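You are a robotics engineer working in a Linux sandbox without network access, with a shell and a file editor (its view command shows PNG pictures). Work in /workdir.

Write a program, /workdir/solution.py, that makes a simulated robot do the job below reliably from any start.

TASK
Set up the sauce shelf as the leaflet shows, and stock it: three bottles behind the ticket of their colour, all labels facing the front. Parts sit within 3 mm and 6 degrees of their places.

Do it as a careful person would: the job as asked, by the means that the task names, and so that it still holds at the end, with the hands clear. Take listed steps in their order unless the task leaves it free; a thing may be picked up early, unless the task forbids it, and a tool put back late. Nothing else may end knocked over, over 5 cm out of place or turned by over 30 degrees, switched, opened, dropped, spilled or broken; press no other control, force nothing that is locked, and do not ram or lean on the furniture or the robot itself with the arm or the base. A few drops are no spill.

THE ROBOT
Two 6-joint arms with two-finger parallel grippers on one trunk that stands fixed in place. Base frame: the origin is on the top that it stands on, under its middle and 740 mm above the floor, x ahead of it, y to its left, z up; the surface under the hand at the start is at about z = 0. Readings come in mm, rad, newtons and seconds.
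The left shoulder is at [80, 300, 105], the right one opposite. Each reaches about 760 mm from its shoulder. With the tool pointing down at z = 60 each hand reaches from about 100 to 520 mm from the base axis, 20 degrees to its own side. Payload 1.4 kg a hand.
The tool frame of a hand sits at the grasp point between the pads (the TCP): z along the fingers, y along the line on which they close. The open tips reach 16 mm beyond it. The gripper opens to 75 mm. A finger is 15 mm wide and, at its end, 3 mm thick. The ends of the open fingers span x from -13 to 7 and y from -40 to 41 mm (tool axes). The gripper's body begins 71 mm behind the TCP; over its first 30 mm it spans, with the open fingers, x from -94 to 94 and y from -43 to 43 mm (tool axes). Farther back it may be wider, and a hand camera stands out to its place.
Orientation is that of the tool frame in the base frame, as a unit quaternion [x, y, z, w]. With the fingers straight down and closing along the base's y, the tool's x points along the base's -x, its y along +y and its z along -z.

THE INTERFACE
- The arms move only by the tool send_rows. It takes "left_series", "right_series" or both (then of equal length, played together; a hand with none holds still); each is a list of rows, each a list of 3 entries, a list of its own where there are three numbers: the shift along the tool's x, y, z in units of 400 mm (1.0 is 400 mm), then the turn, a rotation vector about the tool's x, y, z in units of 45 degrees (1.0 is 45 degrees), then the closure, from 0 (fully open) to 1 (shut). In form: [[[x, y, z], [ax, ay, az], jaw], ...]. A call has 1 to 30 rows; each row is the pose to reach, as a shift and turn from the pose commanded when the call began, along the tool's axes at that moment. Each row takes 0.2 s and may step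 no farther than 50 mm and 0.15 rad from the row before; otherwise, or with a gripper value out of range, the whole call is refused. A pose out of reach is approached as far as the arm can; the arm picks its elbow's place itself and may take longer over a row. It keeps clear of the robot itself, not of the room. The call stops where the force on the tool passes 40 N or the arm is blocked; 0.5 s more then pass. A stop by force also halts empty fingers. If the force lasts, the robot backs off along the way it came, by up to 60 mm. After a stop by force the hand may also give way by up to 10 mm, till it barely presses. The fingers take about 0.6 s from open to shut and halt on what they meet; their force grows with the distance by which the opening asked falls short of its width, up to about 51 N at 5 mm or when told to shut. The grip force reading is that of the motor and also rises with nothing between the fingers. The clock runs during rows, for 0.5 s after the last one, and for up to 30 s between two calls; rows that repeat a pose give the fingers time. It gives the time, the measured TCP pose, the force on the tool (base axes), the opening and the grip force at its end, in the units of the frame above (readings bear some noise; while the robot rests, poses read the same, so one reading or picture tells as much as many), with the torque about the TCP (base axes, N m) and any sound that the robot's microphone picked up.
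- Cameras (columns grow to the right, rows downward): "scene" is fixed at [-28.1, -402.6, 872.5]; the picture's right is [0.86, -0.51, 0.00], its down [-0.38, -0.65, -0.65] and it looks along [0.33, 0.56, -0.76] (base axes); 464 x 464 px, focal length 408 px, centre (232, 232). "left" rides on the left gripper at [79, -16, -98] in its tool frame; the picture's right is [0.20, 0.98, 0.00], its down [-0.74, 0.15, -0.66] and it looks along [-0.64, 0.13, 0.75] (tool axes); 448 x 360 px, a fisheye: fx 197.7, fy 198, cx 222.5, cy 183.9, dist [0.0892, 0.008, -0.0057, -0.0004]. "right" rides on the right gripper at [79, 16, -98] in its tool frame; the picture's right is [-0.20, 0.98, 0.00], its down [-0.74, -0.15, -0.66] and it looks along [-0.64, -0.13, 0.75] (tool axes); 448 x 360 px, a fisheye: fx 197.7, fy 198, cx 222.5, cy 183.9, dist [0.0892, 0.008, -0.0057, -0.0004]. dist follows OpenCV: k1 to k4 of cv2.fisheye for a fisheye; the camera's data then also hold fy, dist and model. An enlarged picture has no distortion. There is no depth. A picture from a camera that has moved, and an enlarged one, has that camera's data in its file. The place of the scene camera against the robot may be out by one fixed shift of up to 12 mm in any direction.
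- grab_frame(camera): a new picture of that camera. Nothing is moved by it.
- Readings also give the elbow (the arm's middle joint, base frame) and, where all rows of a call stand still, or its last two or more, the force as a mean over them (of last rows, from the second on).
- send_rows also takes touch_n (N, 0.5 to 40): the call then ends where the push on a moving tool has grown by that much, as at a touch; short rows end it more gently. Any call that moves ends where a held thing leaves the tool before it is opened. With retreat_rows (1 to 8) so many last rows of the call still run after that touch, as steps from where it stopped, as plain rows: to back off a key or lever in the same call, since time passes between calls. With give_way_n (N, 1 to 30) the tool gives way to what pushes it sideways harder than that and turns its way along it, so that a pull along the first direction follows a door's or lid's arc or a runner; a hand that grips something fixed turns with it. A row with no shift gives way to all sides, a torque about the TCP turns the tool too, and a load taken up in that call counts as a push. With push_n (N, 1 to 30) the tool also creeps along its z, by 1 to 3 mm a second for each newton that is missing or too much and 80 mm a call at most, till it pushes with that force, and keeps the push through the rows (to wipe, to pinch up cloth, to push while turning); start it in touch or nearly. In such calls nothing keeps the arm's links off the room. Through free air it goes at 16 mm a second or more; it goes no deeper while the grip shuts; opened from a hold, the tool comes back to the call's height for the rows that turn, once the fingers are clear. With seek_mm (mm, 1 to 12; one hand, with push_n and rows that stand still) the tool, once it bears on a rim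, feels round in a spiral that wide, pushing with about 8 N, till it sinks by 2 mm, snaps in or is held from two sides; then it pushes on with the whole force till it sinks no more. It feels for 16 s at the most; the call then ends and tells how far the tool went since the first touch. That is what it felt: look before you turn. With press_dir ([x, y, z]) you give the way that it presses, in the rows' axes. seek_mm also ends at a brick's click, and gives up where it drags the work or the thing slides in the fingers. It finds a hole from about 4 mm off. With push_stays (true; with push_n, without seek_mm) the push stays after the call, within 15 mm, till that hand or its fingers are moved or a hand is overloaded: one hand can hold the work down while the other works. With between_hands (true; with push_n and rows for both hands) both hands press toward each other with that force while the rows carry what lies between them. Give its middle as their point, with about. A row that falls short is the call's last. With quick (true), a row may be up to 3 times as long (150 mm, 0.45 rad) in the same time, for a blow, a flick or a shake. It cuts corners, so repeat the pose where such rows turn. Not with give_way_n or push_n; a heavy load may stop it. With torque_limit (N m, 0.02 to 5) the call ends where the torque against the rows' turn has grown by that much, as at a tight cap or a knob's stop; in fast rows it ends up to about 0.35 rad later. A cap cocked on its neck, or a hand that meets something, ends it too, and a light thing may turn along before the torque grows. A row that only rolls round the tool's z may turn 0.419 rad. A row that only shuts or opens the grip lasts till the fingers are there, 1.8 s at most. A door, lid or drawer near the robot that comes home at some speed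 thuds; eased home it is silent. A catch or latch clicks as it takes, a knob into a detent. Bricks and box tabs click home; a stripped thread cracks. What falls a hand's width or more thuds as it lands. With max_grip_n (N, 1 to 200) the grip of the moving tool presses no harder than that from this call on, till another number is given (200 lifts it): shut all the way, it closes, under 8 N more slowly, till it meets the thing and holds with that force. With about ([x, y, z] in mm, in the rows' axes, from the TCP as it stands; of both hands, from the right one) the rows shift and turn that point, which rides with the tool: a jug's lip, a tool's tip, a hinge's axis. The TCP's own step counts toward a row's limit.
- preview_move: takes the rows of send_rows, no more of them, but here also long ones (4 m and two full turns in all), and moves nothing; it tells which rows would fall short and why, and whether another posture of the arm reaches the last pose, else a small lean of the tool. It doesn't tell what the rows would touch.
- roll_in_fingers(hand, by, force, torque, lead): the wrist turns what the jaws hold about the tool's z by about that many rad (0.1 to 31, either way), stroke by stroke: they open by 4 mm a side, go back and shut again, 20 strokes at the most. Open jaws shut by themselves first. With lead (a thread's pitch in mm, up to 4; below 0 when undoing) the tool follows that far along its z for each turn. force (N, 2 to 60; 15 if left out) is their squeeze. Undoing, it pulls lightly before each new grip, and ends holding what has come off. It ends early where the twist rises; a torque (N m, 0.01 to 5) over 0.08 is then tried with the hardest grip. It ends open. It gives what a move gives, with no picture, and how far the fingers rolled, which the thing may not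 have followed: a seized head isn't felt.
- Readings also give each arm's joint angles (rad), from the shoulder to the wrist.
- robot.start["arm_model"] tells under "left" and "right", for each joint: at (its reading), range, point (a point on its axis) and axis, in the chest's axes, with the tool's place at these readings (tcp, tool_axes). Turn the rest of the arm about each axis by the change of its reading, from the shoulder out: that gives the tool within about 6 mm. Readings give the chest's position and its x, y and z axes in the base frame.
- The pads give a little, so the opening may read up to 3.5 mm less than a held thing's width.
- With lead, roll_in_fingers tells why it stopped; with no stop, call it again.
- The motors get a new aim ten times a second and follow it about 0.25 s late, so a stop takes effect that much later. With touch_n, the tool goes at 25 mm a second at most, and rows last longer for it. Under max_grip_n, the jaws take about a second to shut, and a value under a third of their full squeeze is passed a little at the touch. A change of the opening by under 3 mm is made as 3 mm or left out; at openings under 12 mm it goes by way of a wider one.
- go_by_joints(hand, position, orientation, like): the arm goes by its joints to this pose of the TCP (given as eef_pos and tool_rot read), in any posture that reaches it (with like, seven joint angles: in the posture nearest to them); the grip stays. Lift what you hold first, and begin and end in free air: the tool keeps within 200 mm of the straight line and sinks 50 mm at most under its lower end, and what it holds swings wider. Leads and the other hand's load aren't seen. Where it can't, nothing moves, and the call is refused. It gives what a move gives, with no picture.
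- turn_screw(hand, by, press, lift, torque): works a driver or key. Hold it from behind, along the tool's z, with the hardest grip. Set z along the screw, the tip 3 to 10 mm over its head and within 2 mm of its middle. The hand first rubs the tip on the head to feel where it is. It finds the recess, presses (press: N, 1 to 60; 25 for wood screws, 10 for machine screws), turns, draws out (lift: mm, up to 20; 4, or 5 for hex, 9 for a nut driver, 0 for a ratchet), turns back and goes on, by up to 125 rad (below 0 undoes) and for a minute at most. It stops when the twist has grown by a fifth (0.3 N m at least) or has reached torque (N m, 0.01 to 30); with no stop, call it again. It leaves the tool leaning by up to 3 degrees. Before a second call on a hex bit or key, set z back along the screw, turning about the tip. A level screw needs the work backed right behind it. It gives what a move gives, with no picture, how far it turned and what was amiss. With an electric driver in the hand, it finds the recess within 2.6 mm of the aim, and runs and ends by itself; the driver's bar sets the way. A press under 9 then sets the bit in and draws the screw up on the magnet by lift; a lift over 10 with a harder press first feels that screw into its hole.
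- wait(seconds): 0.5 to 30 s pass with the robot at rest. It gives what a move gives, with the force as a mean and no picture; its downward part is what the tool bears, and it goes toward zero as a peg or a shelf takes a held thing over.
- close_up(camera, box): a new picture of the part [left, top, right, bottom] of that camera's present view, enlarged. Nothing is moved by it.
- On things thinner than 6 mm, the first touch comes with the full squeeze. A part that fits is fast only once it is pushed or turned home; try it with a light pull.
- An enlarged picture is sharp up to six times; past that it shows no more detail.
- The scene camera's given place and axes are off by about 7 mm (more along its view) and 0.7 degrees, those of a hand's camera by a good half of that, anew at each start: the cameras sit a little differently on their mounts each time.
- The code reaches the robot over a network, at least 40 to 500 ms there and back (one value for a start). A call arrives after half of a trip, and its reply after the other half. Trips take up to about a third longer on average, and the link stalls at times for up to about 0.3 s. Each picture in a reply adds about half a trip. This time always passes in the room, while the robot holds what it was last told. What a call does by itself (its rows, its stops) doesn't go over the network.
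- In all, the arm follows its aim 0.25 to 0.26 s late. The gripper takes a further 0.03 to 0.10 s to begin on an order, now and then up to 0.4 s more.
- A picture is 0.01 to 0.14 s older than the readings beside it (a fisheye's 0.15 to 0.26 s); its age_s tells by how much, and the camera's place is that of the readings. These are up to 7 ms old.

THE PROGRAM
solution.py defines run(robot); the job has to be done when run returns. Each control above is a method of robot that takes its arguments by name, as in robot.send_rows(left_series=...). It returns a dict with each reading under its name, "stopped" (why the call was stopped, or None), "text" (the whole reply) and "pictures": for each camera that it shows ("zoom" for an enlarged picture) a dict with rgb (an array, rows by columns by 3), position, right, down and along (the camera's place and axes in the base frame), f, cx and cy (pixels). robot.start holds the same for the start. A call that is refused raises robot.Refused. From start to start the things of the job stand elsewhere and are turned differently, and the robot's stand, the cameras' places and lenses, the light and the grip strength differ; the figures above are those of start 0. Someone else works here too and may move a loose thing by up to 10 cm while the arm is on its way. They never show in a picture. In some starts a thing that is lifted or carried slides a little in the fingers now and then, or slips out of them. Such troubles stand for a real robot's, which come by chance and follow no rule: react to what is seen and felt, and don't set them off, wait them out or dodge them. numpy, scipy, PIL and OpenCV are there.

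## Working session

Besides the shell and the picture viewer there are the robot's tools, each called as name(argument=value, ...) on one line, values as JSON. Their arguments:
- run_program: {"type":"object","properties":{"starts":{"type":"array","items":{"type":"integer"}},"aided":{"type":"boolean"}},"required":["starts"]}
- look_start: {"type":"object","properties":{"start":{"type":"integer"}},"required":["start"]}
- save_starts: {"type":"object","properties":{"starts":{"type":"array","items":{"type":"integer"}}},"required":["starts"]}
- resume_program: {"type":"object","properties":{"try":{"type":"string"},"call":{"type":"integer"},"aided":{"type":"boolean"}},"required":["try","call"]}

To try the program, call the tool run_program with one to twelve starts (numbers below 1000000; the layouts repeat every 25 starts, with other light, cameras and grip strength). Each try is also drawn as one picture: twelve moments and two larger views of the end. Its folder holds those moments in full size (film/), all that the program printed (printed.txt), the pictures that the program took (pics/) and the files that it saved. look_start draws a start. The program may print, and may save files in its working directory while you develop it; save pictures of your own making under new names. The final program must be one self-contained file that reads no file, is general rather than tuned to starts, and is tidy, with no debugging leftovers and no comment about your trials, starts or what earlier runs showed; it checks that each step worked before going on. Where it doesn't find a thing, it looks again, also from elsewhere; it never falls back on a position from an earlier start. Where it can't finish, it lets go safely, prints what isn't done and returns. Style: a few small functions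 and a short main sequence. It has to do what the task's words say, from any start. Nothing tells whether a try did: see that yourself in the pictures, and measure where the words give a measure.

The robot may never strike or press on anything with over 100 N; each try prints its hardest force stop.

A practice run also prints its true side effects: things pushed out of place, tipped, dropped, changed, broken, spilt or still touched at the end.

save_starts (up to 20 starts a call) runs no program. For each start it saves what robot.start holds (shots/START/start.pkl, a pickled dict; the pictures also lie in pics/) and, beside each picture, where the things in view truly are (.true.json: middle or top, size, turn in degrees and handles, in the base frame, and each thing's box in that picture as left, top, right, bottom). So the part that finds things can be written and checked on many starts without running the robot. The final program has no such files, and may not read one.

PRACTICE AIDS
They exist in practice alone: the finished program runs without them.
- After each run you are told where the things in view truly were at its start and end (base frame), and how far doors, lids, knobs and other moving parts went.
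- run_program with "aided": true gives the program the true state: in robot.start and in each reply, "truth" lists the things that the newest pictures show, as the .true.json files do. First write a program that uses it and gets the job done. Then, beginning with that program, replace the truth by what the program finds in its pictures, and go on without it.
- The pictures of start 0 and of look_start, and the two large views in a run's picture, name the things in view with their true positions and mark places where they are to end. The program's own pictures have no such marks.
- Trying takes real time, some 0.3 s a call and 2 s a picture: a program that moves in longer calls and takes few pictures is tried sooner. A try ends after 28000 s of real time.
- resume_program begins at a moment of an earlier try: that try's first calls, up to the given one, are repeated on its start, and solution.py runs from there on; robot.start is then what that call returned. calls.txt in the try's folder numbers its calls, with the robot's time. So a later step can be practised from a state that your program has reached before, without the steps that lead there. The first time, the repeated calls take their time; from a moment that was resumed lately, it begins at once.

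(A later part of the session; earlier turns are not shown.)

```bash
cd /workdir && cat src/survey.py src/label.py
```

```text
from motion import *

ALL_YAWS = rad(np.arange(0, 360, 5))


def fixed(*boxes):
    return np.eye(4), np.array(boxes)


def corners_of(thing):
    return carry(thing.T, outline(thing.shape))


def middle_of(thing):
    return at(thing.T, thing.shape.boxes[0, :3])


def nearest_arm(cell, point):
    return min(cell.arms.values(), key=lambda arm: norm(point - BASE[arm.side]))


def taken_by(cell, margin, but=None):
    """A test of which points of the bench lie near the robot, the leaflet or a known thing."""
    solids = [(t.T, t.shape.boxes) for t in cell.things if t.parent is None and t is not but] + [cell.bounds["leaflet"]]

    def taken(points):
        near = [distances(points + [0, 0, 10], *solid) < margin for solid in solids]
        return np.any(near + [norm(points - base) < 80 for base in BASE.values()] + [points[:, 0] < 70], 0)
    return taken


def sweep(cell):
    """Raises both arms and pans them over the bench; returns the pictures."""
    for arm in cell.arms.values():
        rise(cell, arm)
    pictures = []
    for arm in (cell.arms["right"], cell.arms["left"]):
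        follow(cell, cell.other(arm), [PARKED[cell.other(arm).side]])
        for share in (-0.9, -0.2, 0.4, 1.0):
            follow(cell, arm, [PARKED[arm.side] * [share, 1, 1, 1, 1, 1]])
            pictures.append(cell.snap(arm.side))
            if arm.side == "left" and share in (-0.9, 1.0):
                pictures.append(cell.snap("scene"))
    return pictures


def redraw(cell, pictures):
    """Brings the places that pictures were taken from up to date with the belief."""
    for picture in pictures:
        arm = picture.camera.parent
        hand = arm.fk(picture.read + cell.belief.x[arm.offset]) if arm else np.eye(4)
        picture.T = hand @ picture.camera.on_parent


def best_turn(cell, picture, thing, T, turns, sigma):
    """Tries the thing at T in several turns, and takes the one whose edges fit the picture."""
    shares = []
    for yaw in turns:
        thing.put(None, T @ flat(0, 0, yaw), sigma)
        match = cell.match(picture, thing, whole=True)
        shares.append(match.share * (match.count > 40))
    thing.put(None, T @ flat(0, 0, turns[np.argmax(shares)]), sigma)
    return cell.locate(picture, thing, whole=True)


def find_block(cell, pictures, thing, turns, sigma, middle=(300, 150), span=560):
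    """Finds the deck, the rack or the ticket holder by its colours, and makes sure by a close look."""
    for _, T in likely_places(pictures, cell.spots_of(thing), middle, span, ALL_YAWS, 6, 3, 90, taken_by(cell, 12, thing)):
        thing.put(None, T, sigma)
        arm = nearest_arm(cell, T[:3, 3])
        for distance in (260, 320):
            if look_from(cell, arm, middle_of(thing), distance):
                pictures.append(cell.snap(arm.side))
                if best_turn(cell, pictures[-1], thing, T, turns, sigma):
                    return
    raise Setback(f"the {thing.shape.name} was not found")


def calibrate(cell, arm, pictures, things):
    """Learns the arm's joint errors and camera mount from views of the deck with the wrist bent each way."""
    for wrist in ((0.0, 0.0), (0.5, 1.2), (-0.5, 1.2), (-0.5, -1.2), (0.5, -1.2), (0.0, 0.0)):
        if look_from(cell, arm, middle_of(cell.deck), 280, lambda Q, rays: -rays[:, 2] - abs(Q[:, 4:] - wrist).sum(1)):
            pictures.append(cell.snap(arm.side))
            for thing in things:
                cell.locate(pictures[-1], thing, whole=True, count=100)


def find_leaflet(cell, pictures):
    """Finds the leaflet, which tells where the room ends."""
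    middle = cell.deck.T[:2, 3] + [200, 0]
    (_, T), = likely_places(pictures, LEAFLET.spots, middle, 200, rad(np.arange(-120, -59, 3)), 6)
    stand = LEAFLET.boxes + [0, -8, 0, 5, 0, 0, 0]
    beside = LEAFLET.boxes + [850, 0, 0, 280, 0, 0, 0]
    cell.bounds["leaflet"] = T, stand
    cell.bounds["next leaflet"] = flat(max(T[0, 3], 530), T[1, 3], -np.pi / 2), beside
    cell.bounds["back wall"] = fixed(box((T[0, 3] + 160, -900, 0), (1400, 1400, 900)))


def away(cell, shape):
    """A thing that is yet to be found."""
    return cell.add(shape, None, flat(0, 0, 0, -900), np.zeros(6))


def find_fixtures(cell, pictures):
    cell.bounds["mast"] = fixed(box((-65, -50, 0), (50, 50, 700), 50))
    cell.bounds["unseen"] = fixed(box((170, -900, 0), (900, 900, 130)), box((60, -200, 0), (200, 220, 130)))
    cell.bounds["leaflet"] = fixed(box((500, -900, 0), (900, 900, 260)))
    cell.deck, cell.rack, cell.holder = (away(cell, shape) for shape in (DECK, RACK, HOLDER))
    for y in IN_RACK["divider"]:
        cell.add(DIVIDER, cell.rack, flat(0, y, 0, RACK_TOP), SEATED)
    for shape, z in ((FENCE, RACK_TOP), (HEADER, 5.0), (BOARD, RACK_TOP)):
        cell.add(shape, cell.rack, flat(0, IN_RACK[shape.name], 0, z), SEATED)
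    for x in IN_HOLDER:
        cell.add(ANY_TICKET, cell.holder, flat(x, 0, 0, HOLDER_TOP), SEATED)
    (_, T), = likely_places(pictures, cell.spots_of(cell.rack), (300, 200), 560, ALL_YAWS, 8)
    cell.rack.put(None, T, on_bench(15, 4))
    cell.bounds["side wall"] = fixed(box((-600, at(T, (0, IN_RACK["board"], 0))[1] + 165, 0), (1400, 1400, 900)))
    cell.bounds["rack"] = T, np.array([box((-110, 95, 0), (110, 125, 185))])
    find_block(cell, pictures, cell.deck, rad([0, 90, 180, 270]), spread((15, 15, 0), (0, 0, 4)))
    find_leaflet(cell, pictures)
    calibrate(cell, cell.arms["left"], pictures, [cell.deck])
    redraw(cell, pictures)
    find_block(cell, pictures, cell.rack, [0.0, np.pi], on_bench(10, 3))
    del cell.bounds["rack"]
    calibrate(cell, cell.arms["right"], pictures, [cell.deck, cell.rack])
    cell.locate(cell.snap("scene"), cell.deck)
    redraw(cell, pictures)
    find_leaflet(cell, pictures)
    find_block(cell, pictures, cell.holder, [0.0], on_bench(6, 3))


def inspect(cell, picture, thing, whole=False, share=0.6):
    """Locates a thing in an enlarged part of the picture, which is returned if the thing is there."""
    zoom = cell.zoom(picture, np.vstack([corners_of(t) for t in (cell.family(thing) if whole else [thing])]))
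    if not cell.locate(zoom, thing, whole, share):
        return None
    if thing.shape.name in PAPER_AND_INK:
        read_label(cell, zoom, thing)
    picture.T = zoom.T
    return zoom


def colour_at(picture, thing, points):
    """Whether a thing is green, yellow or black at these points."""
    r, g, b = np.median(sample(picture.balanced(), picture.see(carry(thing.T, points))), 0) + 0.03
    return "yellow" if b < 0.6 * min(r, g) else "green" if r < 0.72 * g else "black"


def read_tickets(cell, pictures):
    """Finds out each ticket's colour, and turns its frame so that the print is on its front."""
    arm, across = nearest_arm(cell, middle_of(cell.holder)), cell.holder.T[:3, 1]
    band, face = TICKETS["green"].spots[:, :3], np.array(spots(0, 1, (-18, -10, -4, 6, 18), [0], (6, 14, 20)))[:, :3]
    for side in np.array([1, 1, -1, 1]) * np.sign(across[0]):
        if not look_from(cell, arm, middle_of(cell.holder), 240, lambda Q, rays: 2 * side * rays @ across):
            continue
        pictures.append(cell.snap(arm.side))
        zoom, tickets = inspect(cell, pictures[-1], cell.holder, whole=True), cell.named("ticket")
        names = [colour_at(zoom, ticket, band) for ticket in tickets] if zoom else []
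        if set(names) == set(TICKETS):
            for ticket, name in zip(tickets, names):
                colours = sample(zoom.balanced(), zoom.see(carry(ticket.T, face)))
                printed = np.ptp(np.percentile(np.log(colours[:, 2] / colours[:, 1].clip(0.02) + 0.1), (15, 85))) > 0.5
                turned = printed == (at(inv(ticket.T), zoom.T[:3, 3])[1] > 0)
                ticket.shape = TICKETS[name]
                ticket.put(cell.holder, ticket.local @ flat(0, 0, np.pi * turned), SEATED)
            return
    raise Setback("the tickets could not be told apart")


def in_sight(cell, point, eyes, thing):
    """From which of the eyes the other things leave a point of a thing in view."""
    others = [t for t in cell.things if t is not thing and norm(t.T[:2, 3] - point[:2]) < 260]
    return ~np.any([behind(eyes, point, t.T, t.shape.boxes, 5.0) for t in others] + [eyes[:, 2] < 0], 0)


def confirm_bottle(cell, picture, bottle):
    """Keeps a bottle that may be there if a close look shows its cap, else forgets it."""
    zoom = inspect(cell, picture, bottle, share=0.68)
    twice = any(norm(other.T[:2, 3] - bottle.T[:2, 3]) < 48 for other in cell.named("bottle") if other is not bottle)
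    if zoom and not twice:
        bottle.shape = BOTTLES[colour_at(zoom, bottle, BOTTLES["green"].spots[:9, :3])]
    else:
        cell.remove(bottle)


def well_seen(cell, picture, bottle):
    around = {t: inv(bottle.T) @ t.T for t in cell.things}
    C = inv(picture.T) @ bottle.T
    return norm(at(C, (0, 0, 110))) < 300 and len(edges_in_view(picture, [bottle], C, around)) > 56


def overlook(cell, pictures, aims):
    for aim in aims:
        arm = nearest_arm(cell, np.r_[aim, 0] - [0, 60, 0])
        if look_from(cell, arm, (*aim, 100), 230):
            pictures.append(cell.snap(arm.side))


def find_bottles(cell, pictures, middle, span):
    """Looks for the bottles that are missing, by their caps."""
    for attempt in range(4):
        redraw(cell, pictures)
        taken, maybe = taken_by(cell, 20), []
        for shape in BOTTLES.values():
            missing = 3 - len(cell.named(shape.name))
            if missing > 0:
                places = likely_places(pictures, shape.spots, middle, span, [0.0], 3, missing + attempt // 2, 45, taken)
                maybe += [cell.add(shape, None, T, on_bench(6, 1)) for _, T in places]
        while maybe:
            first, side = max(maybe, key=lambda b: b.T[1, 3]), turn(2, (0, 1, -1, 0.5)[attempt])[:, 0]
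            point = at(first.T, (0, 0, 90))
            arm = nearest_arm(cell, point - [0, 80, 0])
            look_from(cell, arm, point, 220, lambda Q, rays: rays @ side - 3 * abs(rays[:, 2] + 0.75))
            pictures.append(cell.snap(arm.side))
            for bottle in [b for b in maybe if b is first or well_seen(cell, pictures[-1], b)]:
                maybe.remove(bottle)
                confirm_bottle(cell, pictures[-1], bottle)


def map_clutter(cell, pictures):
    """Marks what else stands on the bench, in place of the cover over all that was unseen."""
    xs, ys = np.arange(90, 700, 15.0), np.arange(-600, 780, 15.0)
    points, views, bare = np.array(list(itertools.product(xs, ys, [0.0]))), 0.0, 0.0
    for picture in pictures:
        eye, uv = picture.T[:3, 3], picture.see(points)
        seen = picture.shows(uv) * ramp(eye[2] / norm(eye - points), 0.35, 0.9)
        for thing in cell.things:
            seen[seen > 0] *= ~behind(points[seen > 0], eye, thing.T, thing.shape.boxes, 8.0)
        r, g, b = np.moveaxis(np.log(sample(picture.balanced(), uv) + 0.02), -1, 0)
        views, bare = views + seen, bare + seen * (abs(r - g + 0.28) < 0.2) * (abs(b - g + 0.195) < 0.155)
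    clutter = np.where(views > 0.5, (bare < 0.45 * views) & ~taken_by(cell, 22)(points), ~taken_by(cell, 90)(points))
    clutter = cv2.morphologyEx(np.uint8(clutter.reshape(len(xs), -1)), cv2.MORPH_OPEN, np.ones((3, 3)))
    runs = [(x, np.flatnonzero(np.diff(np.r_[0, row, 0])).reshape(-1, 2)) for x, row in zip(xs, clutter)]
    cell.bounds["unseen"] = fixed(box((800, 0, 0), (810, 10, 10)),
                                  *(box((x - 10, ys[a] - 10, 0), (x + 10, ys[b - 1] + 10, 110)) for x, ends in runs for a, b in ends))


def survey(cell):
    """Finds all that the job needs, and learns how the arms truly stand."""
    pictures = sweep(cell)
    find_fixtures(cell, pictures)
    read_tickets(cell, pictures)
    y = cell.deck.T[1, 3]
    overlook(cell, pictures, [(300, y - 180), (330, y - 330), (480, y - 280)])
    find_bottles(cell, pictures, (380, y - 150), 420)
    redraw(cell, pictures)
    map_clutter(cell, pictures)
from body import *

LABEL_ANGLES, LABEL_HEIGHTS = np.arange(-180.0, 180), np.arange(12, 76, 0.5)
PAPER_AND_INK = {"green bottle": ((0.1, 0.45, 0.18), (0.7, 0.75, 0.65)),
                 "yellow bottle": ((0.75, 0.6, 0.07), (0.15, 0.12, 0.05)),
                 "black bottle": ((0.12, 0.15, 0.14), (0.75, 0.7, 0.5))}


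def label_print(name):
    """The side of a bottle, unrolled: patches of (from, to) degrees, (from, to) height and colour."""
    paper, ink = np.array(PAPER_AND_INK[name])
    letters = [(a - 4, a + 4, 47.5, 55, 0.55) for a in (-43, -34, -24, -13, 2.2, 12.3, 22.5, 33.5, 44)]
    inked = [(-103, 103, 18.2, 69.6, 0), (-103, 103, 66.5, 67.5, 1), (-103, 103, 20.5, 21.5, 1), (-98, -74, 27, 62, 0.08),
             (-33, 33, 59, 62.5, 0.55), (-29, 29, 27.5, 33.5, 0.8), (-33, 33, 23, 25, 0.4), *letters]
    patches = [(*place, paper + share * (ink - paper)) for *place, share in inked]
    patches += [(-16, 6, 38.5, 43, (0.7, 0.13, 0.08)), (6, 18, 40, 43, (0.7, 0.13, 0.08)),
                (64.5, 99.5, 28.4, 48.8, 0.75), (66.5, 97, 33, 47.3, 0.4)]
    image = np.zeros((len(LABEL_HEIGHTS), len(LABEL_ANGLES), 3)) + (0.28, 0.15, 0.13)
    for a, b, low, high, colour in patches:
        image[np.ix_((LABEL_HEIGHTS >= low) & (LABEL_HEIGHTS < high), (LABEL_ANGLES >= a) & (LABEL_ANGLES < b))] = colour
    return image


def relief(image, weight):
    """Colours without the shading round the bottle."""
    image = np.log(cv2.GaussianBlur(image, (0, 0), 1.2) + 0.12)
    return image - (image * weight[..., None]).sum(0) / (weight.sum(0)[:, None] + 1e-6)


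def unrolled(cell, picture, bottle):
    """The bottle's side as the picture shows it: its points, colours and how well each is seen."""
    normals = np.c_[np.sin(rad(LABEL_ANGLES)), -np.cos(rad(LABEL_ANGLES)), 0 * LABEL_ANGLES]
    points = 25 * normals + LABEL_HEIGHTS[:, None, None] * UP
    C = inv(picture.T) @ bottle.T
    eye, uv = inv(C)[:3, 3], picture.project(carry(C, points))
    weight = ramp(((eye - points) * normals).sum(2) / norm(eye - points), 0.15, 0.5) * picture.shows(uv)
    for other in cell.things:
        if other is not bottle and norm(other.T[:3, 3] - bottle.T[:3, 3]) < 300:
            seen = weight > 0
            weight[seen] *= ~behind(points[seen], eye, inv(bottle.T) @ other.T, other.shape.boxes, 2.0)
    return points, sample(picture.balanced(), uv), weight


def round_about(a, b):
    """Sums of products of two unrolled sides, for each turn of the second."""
    return np.fft.irfft(np.fft.rfft(a, axis=1) * np.conj(np.fft.rfft(b, axis=1)), axis=1)


def match_label(cell, picture, bottle):
    """The label's best fit: its score, its lead over other turns, its turn, its rise and where it is seen."""
    points, colours, weight = unrolled(cell, picture, bottle)
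    if weight.sum() < 1500:
        return 0.0, 0.0, 0.0, 0.0, None
    seen, printed = relief(colours, weight), relief(label_print(bottle.shape.name), np.ones(weight.shape))
    rises, scores = np.arange(-10, 11), []
    for rise in rises:
        wanted = np.roll(printed, rise, 0)
        power = round_about(weight, (wanted ** 2).sum(2)).sum(0)
        scores.append(round_about(seen * weight[..., None], wanted).sum((0, 2)) / np.sqrt(power + 0.002 * weight.sum()))
    scores = np.array(scores) / np.sqrt((seen ** 2 * weight[..., None]).sum() + 1e-6)
    rise, shift = np.unravel_index(scores.argmax(), scores.shape)
    around = np.roll(scores.max(0), -shift)
    on_label = weight * np.roll(abs(LABEL_ANGLES) < 106, shift)
    middle = (points * on_label[..., None]).sum((0, 1)) / (on_label.sum() + 1e-6)
    return around[0], around[0] - around[20:-20].max(), wrap(rad(shift)), rises[rise] / 2, middle


def read_label(cell, picture, bottle):
    """Learns from a picture which way a bottle's label faces; tells whether it could be read."""
    score, lead, turned, rise, middle = match_label(cell, picture, bottle)
    if score < 0.58 or lead < 0.03:
        return False
    if abs(turned) > rad(5) or not bottle.labelled:
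        cell.belief.fade(bottle.part, 1.0, [0, 0, 0, 0, 0, 3.0])
    C = inv(picture.T) @ bottle.T @ flat(0, 0, turned, rise)
    J = pixel_motion(picture, C, carry(flat(0, 0, -turned), [middle]))[1][0]
    J /= 0.6 * norm(J[:, :3]).mean()
    cell.belief.update(picture.camera, bottle, C, J.T @ J, np.zeros(6))
    picture.T, bottle.labelled = picture.camera.T, True
    return True
```

```bash
cd /workdir && cat src/sight.py tmp/recorder.py tmp/log.py build.py tmp/m1.py
```

```text
from belief import *

BENCH_COLOUR = np.array([0.5, 0.625, 0.55])


class Picture:
    """A picture with its lens; T is the best estimate of where it was taken from."""

    def __init__(self, data, camera):
        self.rgb, self.camera, self.T = np.asarray(data["rgb"]), camera, camera.T
        self.f = np.array([data["f"], data.get("fy", data["f"])])
        self.centre = np.array([data["cx"], data["cy"]]) - 0.5
        self.dist = data.get("dist")
        self.smooth = cv2.GaussianBlur(self.rgb.astype(np.float32), (0, 0), 0.5)
        self.clear = np.ones(self.rgb.shape[:2], np.uint8)
        if self.dist is not None:
            self.clear = cv2.circle(self.clear * 0, tuple(int(v) for v in self.centre), 226, 1, -1)
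        self.clear[:2] = self.clear[-2:] = self.clear[:, :2] = self.clear[:, -2:] = 0

    def project(self, P):
        """Pixels of points in the camera's frame."""
        if self.dist is None:
            return np.clip(P[..., :2] / np.maximum(P[..., 2:], 1e-3) * self.f + self.centre, -9000, 9000)
        r = norm(P[..., :2]) + 1e-9
        angle = np.minimum(np.arctan2(r, P[..., 2]), 1.5)
        scale = angle * np.polyval([*self.dist[::-1], 1], angle * angle) / r
        return P[..., :2] * scale[..., None] * self.f + self.centre

    def shrunk(self, factor):
        small, size = copy.copy(self), (np.array(self.clear.shape[::-1]) / factor).astype(int)
        scale = size / self.clear.shape[::-1]
        small.f, small.centre = self.f * scale, (self.centre + 0.5) * scale - 0.5
        small.smooth, small.clear = (cv2.resize(image, size, interpolation=cv2.INTER_AREA) for image in (self.smooth, self.clear))
        return small

    def see(self, points):
        return self.project((points - self.T[:3, 3]) @ self.T[:3, :3])

    def mask(self, centres, radii):
        """Marks the hull of some spheres as hidden."""
        corners = np.array(list(itertools.product((-0.65, 0.65), repeat=3)))
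        P = carry(inv(self.T), (centres[:, None] + radii[:, None, None] * corners).reshape(-1, 3))
        if (P[:, 2] > 15).any():
            hull = cv2.convexHull(self.project(P[P[:, 2] > 15]).astype(np.int32))
            cv2.fillConvexPoly(self.clear, hull, 0)

    def shows(self, uv):
        return sample(self.clear, uv, cv2.INTER_NEAREST) > 0

    def balanced(self):
        """Colours in which the deck is white, judged by the green of the bench."""
        rgb = cv2.GaussianBlur(self.rgb.astype(np.float32), (0, 0), 0.6)
        r, g, b = np.moveaxis(rgb + 4, 2, 0)
        bench = (g > 1.08 * r) & (g < 1.7 * r) & (g > 1.03 * b) & (g < 1.55 * b) & (g > 55)
        if bench.mean() > 0.08:
            self.camera.white = np.percentile(rgb[bench], 60, axis=0) / BENCH_COLOUR
        return rgb / self.camera.white.astype(np.float32)

    def colours(self):
        """How well each pixel fits each of the colours that spots can have."""
        r, g, b = np.moveaxis(self.balanced() + 0.04, 2, 0)
        red, blue, top = np.log(r / g), np.log(b / g), np.maximum(np.maximum(r, g), b)
        plain = ramp(red, -0.16, -0.1) * ramp(red, 0.22, 0.14) * ramp(blue, -0.3, -0.18)
        around = cv2.morphologyEx(g, cv2.MORPH_CLOSE, np.ones((9, 9)))
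        return [plain * ramp(g, 0.55, 0.7),
                ramp(red, 0.1, 0.18) * ramp(red, 0.65, 0.5) * ramp(blue, -0.15, -0.25) * ramp(blue, -1.0, -0.8),
                ramp(red, 0.45, 0.7),
                ramp(top, 0.55, 0.4) * ramp(abs(red), 0.35, 0.2) * ramp(abs(blue), 0.5, 0.3),
                ramp(red, -0.42, -0.6),
                ramp(blue, -0.7, -1.0) * ramp(red, 0.5, 0.35) * ramp(red, -0.3, -0.15),
                ramp(red, -0.08, -0.14) * ramp(red, -0.5, -0.38) * ramp(g, 0.22, 0.32),
                ramp(around - g, 0.05, 0.3) * ramp(around, 0.65, 0.8)]


def sample(image, uv, how=cv2.INTER_LINEAR):
    """Values of an image at an array of pixels."""
    rows = uv.reshape(-1 if uv.ndim > 2 else 1, uv.shape[-2], 2).astype(np.float32)
    if not rows.size:
        return np.zeros(uv.shape[:-1] + image.shape[2:])
    return cv2.remap(image, rows, None, how).reshape(uv.shape[:-1] + image.shape[2:])


def behind(points, eye, T, boxes, margin):
    """Which points are hidden from the eye by boxes at pose T."""
    a = carry(inv(T), points)
    d = at(inv(T), eye) - a
    a = (a + d * (1.5 / norm(d))[:, None])[:, None] - boxes[:, :3]
    half = boxes[:, 3:6] + [margin, margin, min(margin, 0.0)] - np.outer(boxes[:, 6], [0.1, 0.1, 0])
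    with np.errstate(divide="ignore", invalid="ignore"):
        t1, t2 = (-half - a) / d[:, None], (half - a) / d[:, None]
    enter, leave = np.minimum(t1, t2).max(2), np.maximum(t1, t2).min(2)
    return ((enter < leave) & (leave > 0) & (enter < 1)).any(1)


def edges_in_view(picture, things, C, around):
    """The things' edge samples that show from C; around holds all things' poses in that frame.

    A last column tells which of them are outlines, which are nearly always seen."""
    E = np.vstack([np.c_[carry(around[t], t.shape.edges[:, :3]),
                         (t.shape.edges[:, 3:12].reshape(-1, 3) @ around[t][:3, :3].T).reshape(-1, 9),
                         t.shape.edges[:, 12], np.full(len(t.shape.edges), i)] for i, t in enumerate(things)])
    eye = inv(C)[:3, 3]
    to_eye = (eye - E[:, :3]) / norm(eye - E[:, :3])[:, None]
    first, second = (E[:, 6:9] * to_eye).sum(1), (E[:, 9:12] * to_eye).sum(1)
    seen = np.choose(E[:, 12].astype(int), [(first > 0) | (second > 0), first * second < 0, first > 0.2])
    seen &= (abs((E[:, 3:6] * to_eye).sum(1)) < 0.97) & picture.shows(picture.project(carry(C, E[:, :3])))
    for other, T in around.items():
        own = E[:, 13] == (things.index(other) if other in things else -1)
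        for these, margin in ((seen & ~own, 1.0), (seen & own, -0.4 - other.shape.boxes[0, 6] / 5)):
            if these.any():
                seen[these] = ~behind(E[these, :3], eye, T, other.shape.boxes, margin)
    E[:, 13] = (first * second < 0) | (E[:, 12] == RIM)
    return E[seen]


def pixel_motion(picture, C, points):
    """Pixels of a thing's points, and how they move with its twist."""
    P = carry(C, points)
    uv = picture.project(P)
    shift = (picture.project(P[:, None] + 0.05 * C[:3, :3].T) - uv[:, None]).swapaxes(1, 2) / 0.05
    return uv, np.concatenate([shift, np.cross(points[:, None], shift)], 2)


def steps_across(picture, C, E, doubt):
    """For each edge sample, the colour steps near it: offsets, weights and their bright sides."""
    uv, motion = pixel_motion(picture, C, E[:, :3])
    along = (motion[:, :, :3] @ E[:, 3:6, None])[..., 0]
    along /= norm(along)[:, None] + 1e-9
    across = along[:, ::-1] * [-1, 1]
    across *= np.sign(np.einsum("ni,nij,nj->n", across, motion[:, :, :3], E[:, 9:12]) + 1e-9)[:, None]
    J = np.einsum("ni,nij->nj", across, motion)
    reach = np.clip(3 * norm(J @ doubt), 2.0, 16.0)
    s = np.arange(-np.ceil(reach.max()) - 1.25, np.ceil(reach.max()) + 1.3, 0.5)
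    line = uv[:, None] + s[:, None] * across[:, None]
    profile = np.log(sum(sample(picture.smooth, line + k * along[:, None]) for k in (-1, 0, 1)) / 3 + 20)
    step, s = profile[:, 3:] - profile[:, :-3], (s[3:] + s[:-3]) / 2
    bright = step.mean(2)
    size = np.sqrt(bright ** 2 + 3 * step.var(2))
    size = np.where(E[:, 12:13] == RIM, np.maximum(bright, 0), size)
    a, b, c = size[:, :-2], size[:, 1:-1], size[:, 2:]
    offset = s[1:-1] + 0.25 * (a - c) / np.minimum(a - 2 * b + c, -1e-6)
    peak = (b >= a) & (b > c) & (abs(s[1:-1]) < reach[:, None]) & picture.shows(line[:, 2:-3])
    weight = peak * ramp(b, 0.02, 0.12) * (0.6 + 0.4 * ramp(b, 0.1, 0.5))
    best = np.argsort(-weight, 1)[:, :4 if reach.max() > 4 else 2]
    return J, *(np.take_along_axis(v, best, 1) for v in (offset * peak, weight, np.sign(bright[:, 1:-1])))


def root(covariance):
    values, vectors = np.linalg.eigh(covariance)
    return vectors * np.sqrt(np.maximum(values, 0))


def nearest_steps(predicted, offset, weight, width):
    """Gives each sample to the colour steps near its predicted offset: their weight and mean."""
    share = weight * np.exp(-0.5 * ((offset - predicted[..., None]) / width) ** 2)
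    return share.max(-1), (share ** 2 * offset).sum(-1) / ((share ** 2).sum(-1) + 1e-12)


def best_shift(J, offset, weight, rng):
    """The shift, in units of its doubt, that lays the most samples on colour steps."""
    wide, trust = np.percentile(norm(J), 70), min(1.0, 50 / len(J))
    z = np.zeros((1, 6))
    if wide > 0.7:
        z = np.vstack([z, 1.2 * rng.standard_normal((int(min(900, 120 * wide ** 2)), 6))])
    for width, keep in zip(np.geomspace(max(wide / 2.5, 0.9), 0.55, 6), (40, 20, 12, 8, 4, 1)):
        w, s = nearest_steps(z @ J.T, offset, weight, width)
        best = np.argsort(0.3 * (z * z).sum(1) - trust * w.sum(1))[:keep]
        w, s = w[best] * trust / width ** 2, s[best]
        z = np.linalg.solve((J.T * w[:, None]) @ J + np.eye(6), ((w * s) @ J)[..., None])[..., 0]
    return z[0]


Match = namedtuple("Match", "C H b count share")


def match_edges(picture, things, C, doubt, around, rng):
    """Fits the things' edges to the picture, starting at C; doubt is a root of its covariance."""
    E = edges_in_view(picture, things, C, around)
    if len(E) < 8:
        return Match(C, None, None, 0, 0.0)
    for _ in range(5):
        wide = np.percentile(norm(pixel_motion(picture, C, E[:, :3])[1] @ doubt), 70)
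        J, offset, weight, _ = steps_across(picture.shrunk(min(wide / 4, 8)) if wide > 5 else picture, C, E, doubt)
        C = C @ twist(doubt @ best_shift(J @ doubt, offset, weight, rng))
        doubt = doubt * min(1.0, max(0.35, 0.7 / wide))
        if wide < 1.0:
            break
    E = edges_in_view(picture, things, C, around)
    if len(E) < 8:
        return Match(C, None, None, 0, 0.0)
    J, offset, weight, bright = steps_across(picture, C, E, np.zeros((6, 6)))
    mm = norm(J[:, :3])
    w, s = nearest_steps(np.zeros(len(E)), offset, weight, np.hypot(0.6, 0.25 * mm)[:, None])
    share = np.average(w > 0.25, weights=0.3 + E[:, 13])
    w = w * min(1.0, 50 / len(E)) / (0.35 ** 2 + (0.15 * mm) ** 2)
    J = np.c_[J, np.take_along_axis(bright, abs(offset - s[:, None]).argmin(1)[:, None], 1)]
    H, b = (J.T * w) @ J, J.T @ (w * s)
    glare = H[:6, 6] / (H[6, 6] + 0.25 ** -2)
    H, b = H[:6, :6] - np.outer(glare, H[6, :6]), b[:6] - glare * b[6]
    blur = np.linalg.inv(np.eye(6) + H * spread(0.3 / np.median(mm), 0) ** 2)
    return Match(C, blur @ H, blur @ b, len(E), share)


def colour_score(maps, S, uv):
    return sum(sample(maps[int(c)], uv[..., S[:, 3] == c, :]) @ S[S[:, 3] == c, 4] for c in set(S[:, 3]))


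def match_colours(picture, S, C, doubt, rng):
    """Narrows a wide doubt down by the colour spots S; returns the new pose and doubt."""
    maps = [m * picture.clear for m in picture.colours()]
    z, scatter = np.zeros(6), 1.3 * np.eye(6)
    for _ in range(7):
        uv, motion = pixel_motion(picture, C @ twist(doubt @ z), S[:, :3])
        blur = max(0.8, 0.2 * np.median(norm(motion @ doubt @ scatter)))
        blurred = {c: cv2.GaussianBlur(maps[int(c)], (0, 0), blur) for c in set(S[:, 3])}
        tries = rng.standard_normal((1500, 6)) @ scatter.T
        score = colour_score(blurred, S, uv + (tries @ (motion @ doubt).reshape(-1, 6).T).reshape(1500, -1, 2))
        best = tries[np.argsort(0.006 * ((z + tries) ** 2).sum(1) - score / abs(S[:, 4]).sum() * 2)[:60]]
        z, scatter = z + best.mean(0), root(np.cov(best.T) + 0.15 * scatter @ scatter.T)
    pixels_left = max(3.0, 3.0 * np.median(norm(motion[..., :3])))
    return C @ twist(doubt @ z), doubt * min(1.0, pixels_left / np.median(norm(motion @ doubt)))


def score_map(pictures, S, middle, span, yaws, cell):
    """How well the spots S fit the pictures at each yaw and each place of a square of the bench."""
    pad = int(norm(S[:, :2]).max() / cell) + 1
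    size = int(2 * span / cell) + 1
    axis = (np.arange(size + 2 * pad) - pad) * cell - span
    grid = np.stack(np.meshgrid(middle[0] + axis, middle[1] + axis, [0.0], indexing="ij"), -1)[:, :, 0]
    levels = np.round(S[:, 2] / 6) * 6
    layers = {key: 0.0 for key in zip(levels, S[:, 3])}
    cover = {level: 0.4 for level in levels}
    for picture in pictures:
        maps = picture.colours()
        for level in cover:
            points = (grid + [0, 0, level]).astype(np.float32)
            uv, rays = picture.see(points), points - picture.T[:3, 3]
            seen = picture.shows(uv) * ramp(-rays[..., 2] / norm(rays), 0.15, 0.5)
            cover[level] = cover[level] + seen
            for colour in set(S[levels == level, 3]):
                layers[level, colour] = layers[level, colour] + seen * sample(maps[int(colour)], uv)
    layers = {key: cv2.GaussianBlur(np.float32(layer / cover[key[0]]), (0, 0), 0.7) for key, layer in layers.items()}
    scores = np.zeros((len(yaws), size, size), np.float32)
    for score, yaw in zip(scores, yaws):
        shifts = np.round(carry(flat(0, 0, yaw), S[:, :3])[:, :2] / cell).astype(int) + pad
        for (i, j), level, spot in zip(shifts, levels, S):
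            score += np.float32(spot[4]) * layers[level, spot[3]][i:i + size, j:j + size]
    return scores / S[S[:, 4] > 0, 4].sum(), grid[pad:-pad, pad:-pad]


def likely_places(pictures, S, middle, span, yaws, cell, count=1, apart=45.0, taken=None):
    """The best places for a thing with the spots S, as (score, pose); taken rules points out."""
    scores, grid = score_map(pictures, S, middle, span, yaws, cell)
    best, found = scores.max(0), []
    if taken:
        best[taken(grid.reshape(-1, 3)).reshape(best.shape)] = -9
    for _ in range(count):
        i, j = np.unravel_index(best.argmax(), best.shape)
        found.append((best[i, j], flat(*grid[i, j, :2], yaws[scores[:, i, j].argmax()])))
        best[norm(grid - grid[i, j]) < apart] = -9
    return found
# ---- development only
import pickle as _pk, time as _tm, sys as _sys, traceback as _tb
_LOG = open("log.pkl", "wb")
_N = [0, 0.0]
_SAY = open("say.txt", "w")
def _state(cell):
    ix = {id(t): i for i, t in enumerate(cell.things)}
    fr = lambda f: dict(part=f.part, local=f.local, name=f.shape.name if f.shape else None, white=getattr(f, "white", None),
                        extra={k: v for k, v in vars(f).items() if k not in ("belief", "shape", "part", "parent", "local", "white")},
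                        parent=None if f.parent is None else getattr(f.parent, "side", ix.get(id(f.parent))))
    return dict(x=cell.belief.x.copy(), P=cell.belief.P.copy(), things=[fr(t) for t in cell.things], cams={k: fr(c) for k, c in cell.cameras.items()},
                bounds=dict(cell.bounds), arms={s: dict(read=a.read, gap=a.gap, command=a.command, opening=a.opening, held=ix.get(id(a.held))) for s, a in cell.arms.items()})
def _dump(**k):
    _pk.dump(dict(k, call=_N[0], clock=_N[1]), _LOG); _LOG.flush()
def say(*a):
    print(f"[{_N[0]} {_N[1]:.0f}s c{_tm.process_time():.0f}]", *a, flush=True, file=_SAY)
class _Rec:
    def __init__(s, robot):
        s.r, s.start, s.Refused, s.last = robot, robot.start, robot.Refused, None
        _dump(kind="start", reply=dict(robot.start))
    def __getattr__(s, name):
        def call(**k):
            _N[0] += 1
            r = getattr(s.r, name)(**k); _N[1] = r.get("clock", _N[1]); s.last = r
            _dump(kind="call", name=name, args=k, reply={a: b for a, b in r.items() if a != "pictures"})
            if r.get("stopped") or "out of reach" in r["text"]: say("STOP", r.get("stopped"), [l for l in r["text"].split("\n") if "reach" in l])
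            if "sound" in r["text"] or "heard" in r["text"]: say("SOUND", [l for l in r["text"].split("\n") if "sound" in l or "heard" in l])
            return r
        return call
_init, _snap, _locate, _match = Cell.__init__, Cell.snap, Cell.locate, Cell.match
def _i(s, robot): _init(s, _Rec(robot)); _CELL.append(s)
_CELL = []
def _s(s, name, box=None):
    p = _snap(s, name, box); r = s.robot.last
    _dump(kind="snap", cam=name, box=box, data=r["pictures"][name if box is None else "zoom"], truth=r.get("truth"), state=_state(s), by=[f.name for f in _tb.extract_stack()[-5:-1]])
    return p
def _m(s, *a, **k): s.last = _match(s, *a, **k); return s.last
def _l(s, picture, thing, *a, **k):
    before = inv(picture.camera.T) @ thing.T; ok = _locate(s, picture, thing, *a, **k); e = untwist(inv(before) @ inv(picture.camera.T) @ thing.T)
    say("   locate", thing.shape.name, "ok" if ok else "NO", s.last.count, round(s.last.share, 2), e[:3].round(1), np.degrees(e[3:]).round(1)); return ok
Cell.__init__, Cell.snap, Cell.locate, Cell.match = _i, _s, _l, _m
np.set_printoptions(precision=2, suppress=True, linewidth=200)
def _wrap(run):
    def go(robot):
        try: run(robot)
        finally:
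            if _CELL:
                _dump(kind="end", state=_state(_CELL[0]))
                for t in _CELL[0].things: say("END", t.shape.name, t.T[:3, 3].round(1), round(np.degrees(yaw_of(t.T)), 1))
    return go
if "run" in globals(): run = _wrap(run)
import pickle,sys,json,time,glob,os
sys.path[:0]=['/workdir/tmp','/workdir/src']
from dev import overlay,truth,xyy,true_frames,Image,mont
import importlib
for _m in 'survey plan handle job'.split():
    if os.path.exists(f'/workdir/src/{_m}.py'): globals().update({k:v for k,v in vars(importlib.import_module(_m)).items() if not k.startswith('__')})
SHAPES={s.name:s for s in [DECK,RACK,HOLDER,DIVIDER,FENCE,BOARD,HEADER,ANY_TICKET,*TICKETS.values(),*BOTTLES.values()]}
SHAPES['ticket holder']=HOLDER
class Log:
    def __init__(s,run):
        run=run if '/' in run else glob.glob(f'/workdir/runs/{run}')[0]; s.run=run; s.L=[]; s.number=int(run.split('start')[-1].split('_')[0])
        with open(run+'/log.pkl','rb') as f:
            try:
                while True: s.L.append(pickle.load(f))
            except (EOFError,pickle.UnpicklingError): pass
        s.start=s.L[0]['reply']; s.snaps=[l for l in s.L if l['kind']=='snap']; s.calls={l['call']:l for l in s.L if l['kind']=='call'}
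    def grab_frame(s,camera,**k): return {'pictures':{camera:s.now['data'],'zoom':s.now['data']}}
    close_up=grab_frame
    def cell(s,l):
        c=Cell(s); S=l['state']; c.belief.x,c.belief.P=S['x'].copy(),S['P'].copy(); c.bounds=dict(S['bounds'])
        for d in S['things']:
            f=Frame.__new__(Frame); f.belief,f.shape,f.part,f.local=c.belief,SHAPES[d['name']],d['part'],d['local']; vars(f).update(d['extra']); c.things.append(f)
        for f,d in zip(c.things,S['things']): f.parent=None if d['parent'] is None else c.arms[d['parent']] if isinstance(d['parent'],str) else c.things[d['parent']]
        for k,d in S['cams'].items(): c.cameras[k].white=d['white']; c.cameras[k].local=d['local']; vars(c.cameras[k]).update(d['extra'])
        for k,d in S['arms'].items(): a=c.arms[k]; vars(a).update(d); a.held=None if d['held'] is None else c.things[d['held']]
        for n,sh in(('deck',DECK),('rack',RACK),('holder',HOLDER)): setattr(c,n,next((t for t in c.things if t.shape is sh),None))
        return c
    def at(s,l):
        if isinstance(l,int): l=min(s.snaps,key=lambda x:abs(x['call']-l))
        s.now=l; c=s.cell(l); return c,c.snap(l['cam'],l['box'])
    def end(s): return s.cell([l for l in s.L if 'state' in l][-1])
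def show(run,calls,out='/workdir/tmp/a.png',cols=4,size=448,lines=True):
    G=Log(run); ims=[]
    for l in G.snaps:
        if calls[0]<=l['call']<=calls[1] if isinstance(calls,tuple) else l['call'] in calls:
            c,p=G.at(l); ims.append((l['call'],overlay(c,p,k=max(1,size//440),mask=False) if lines else p.rgb))
    mont(ims[:cols*4],out,cols=cols,size=size)
if __name__=='__main__':
    a=sys.argv[2]; calls=tuple(map(int,a.split('-'))) if '-' in a else list(map(int,a.split(',')))
    show(sys.argv[1],calls,cols=int(sys.argv[3]) if len(sys.argv)>3 else 4,size=int(sys.argv[4]) if len(sys.argv)>4 else 448,lines=len(sys.argv)<=5)
"""Concatenates src/*.py into solution.py.  python build.py [dev main_module]"""
import re, sys
ORDER = "geo shapes belief sight body label room motion survey plan handle job".split()
import os
def text(name):
    s = open(f"/workdir/src/{name}.py").read()
    return re.sub(r"^from (%s) import \*\n+" % "|".join(ORDER), "", s, flags=re.M).rstrip() + "\n"
parts = [text(n) for n in ORDER if os.path.exists(f"/workdir/src/{n}.py")]
head = open("/workdir/src/head.txt").read() if os.path.exists("/workdir/src/head.txt") else ""
out = head + "\n\n".join(parts)
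if len(sys.argv) > 1:
    out += "\n\n" + open("/workdir/tmp/recorder.py").read()
    for extra in sys.argv[2:]:
        out += "\n\n" + open(extra).read()
open("/workdir/solution.py", "w").write(out)
print(len(out.splitlines()), "lines")
def run(robot):
    cell = Cell(robot)
    survey(cell)
    say("labelled", [(b.shape.name[0], b.labelled) for b in cell.named("bottle")])
run = _wrap(run)
```

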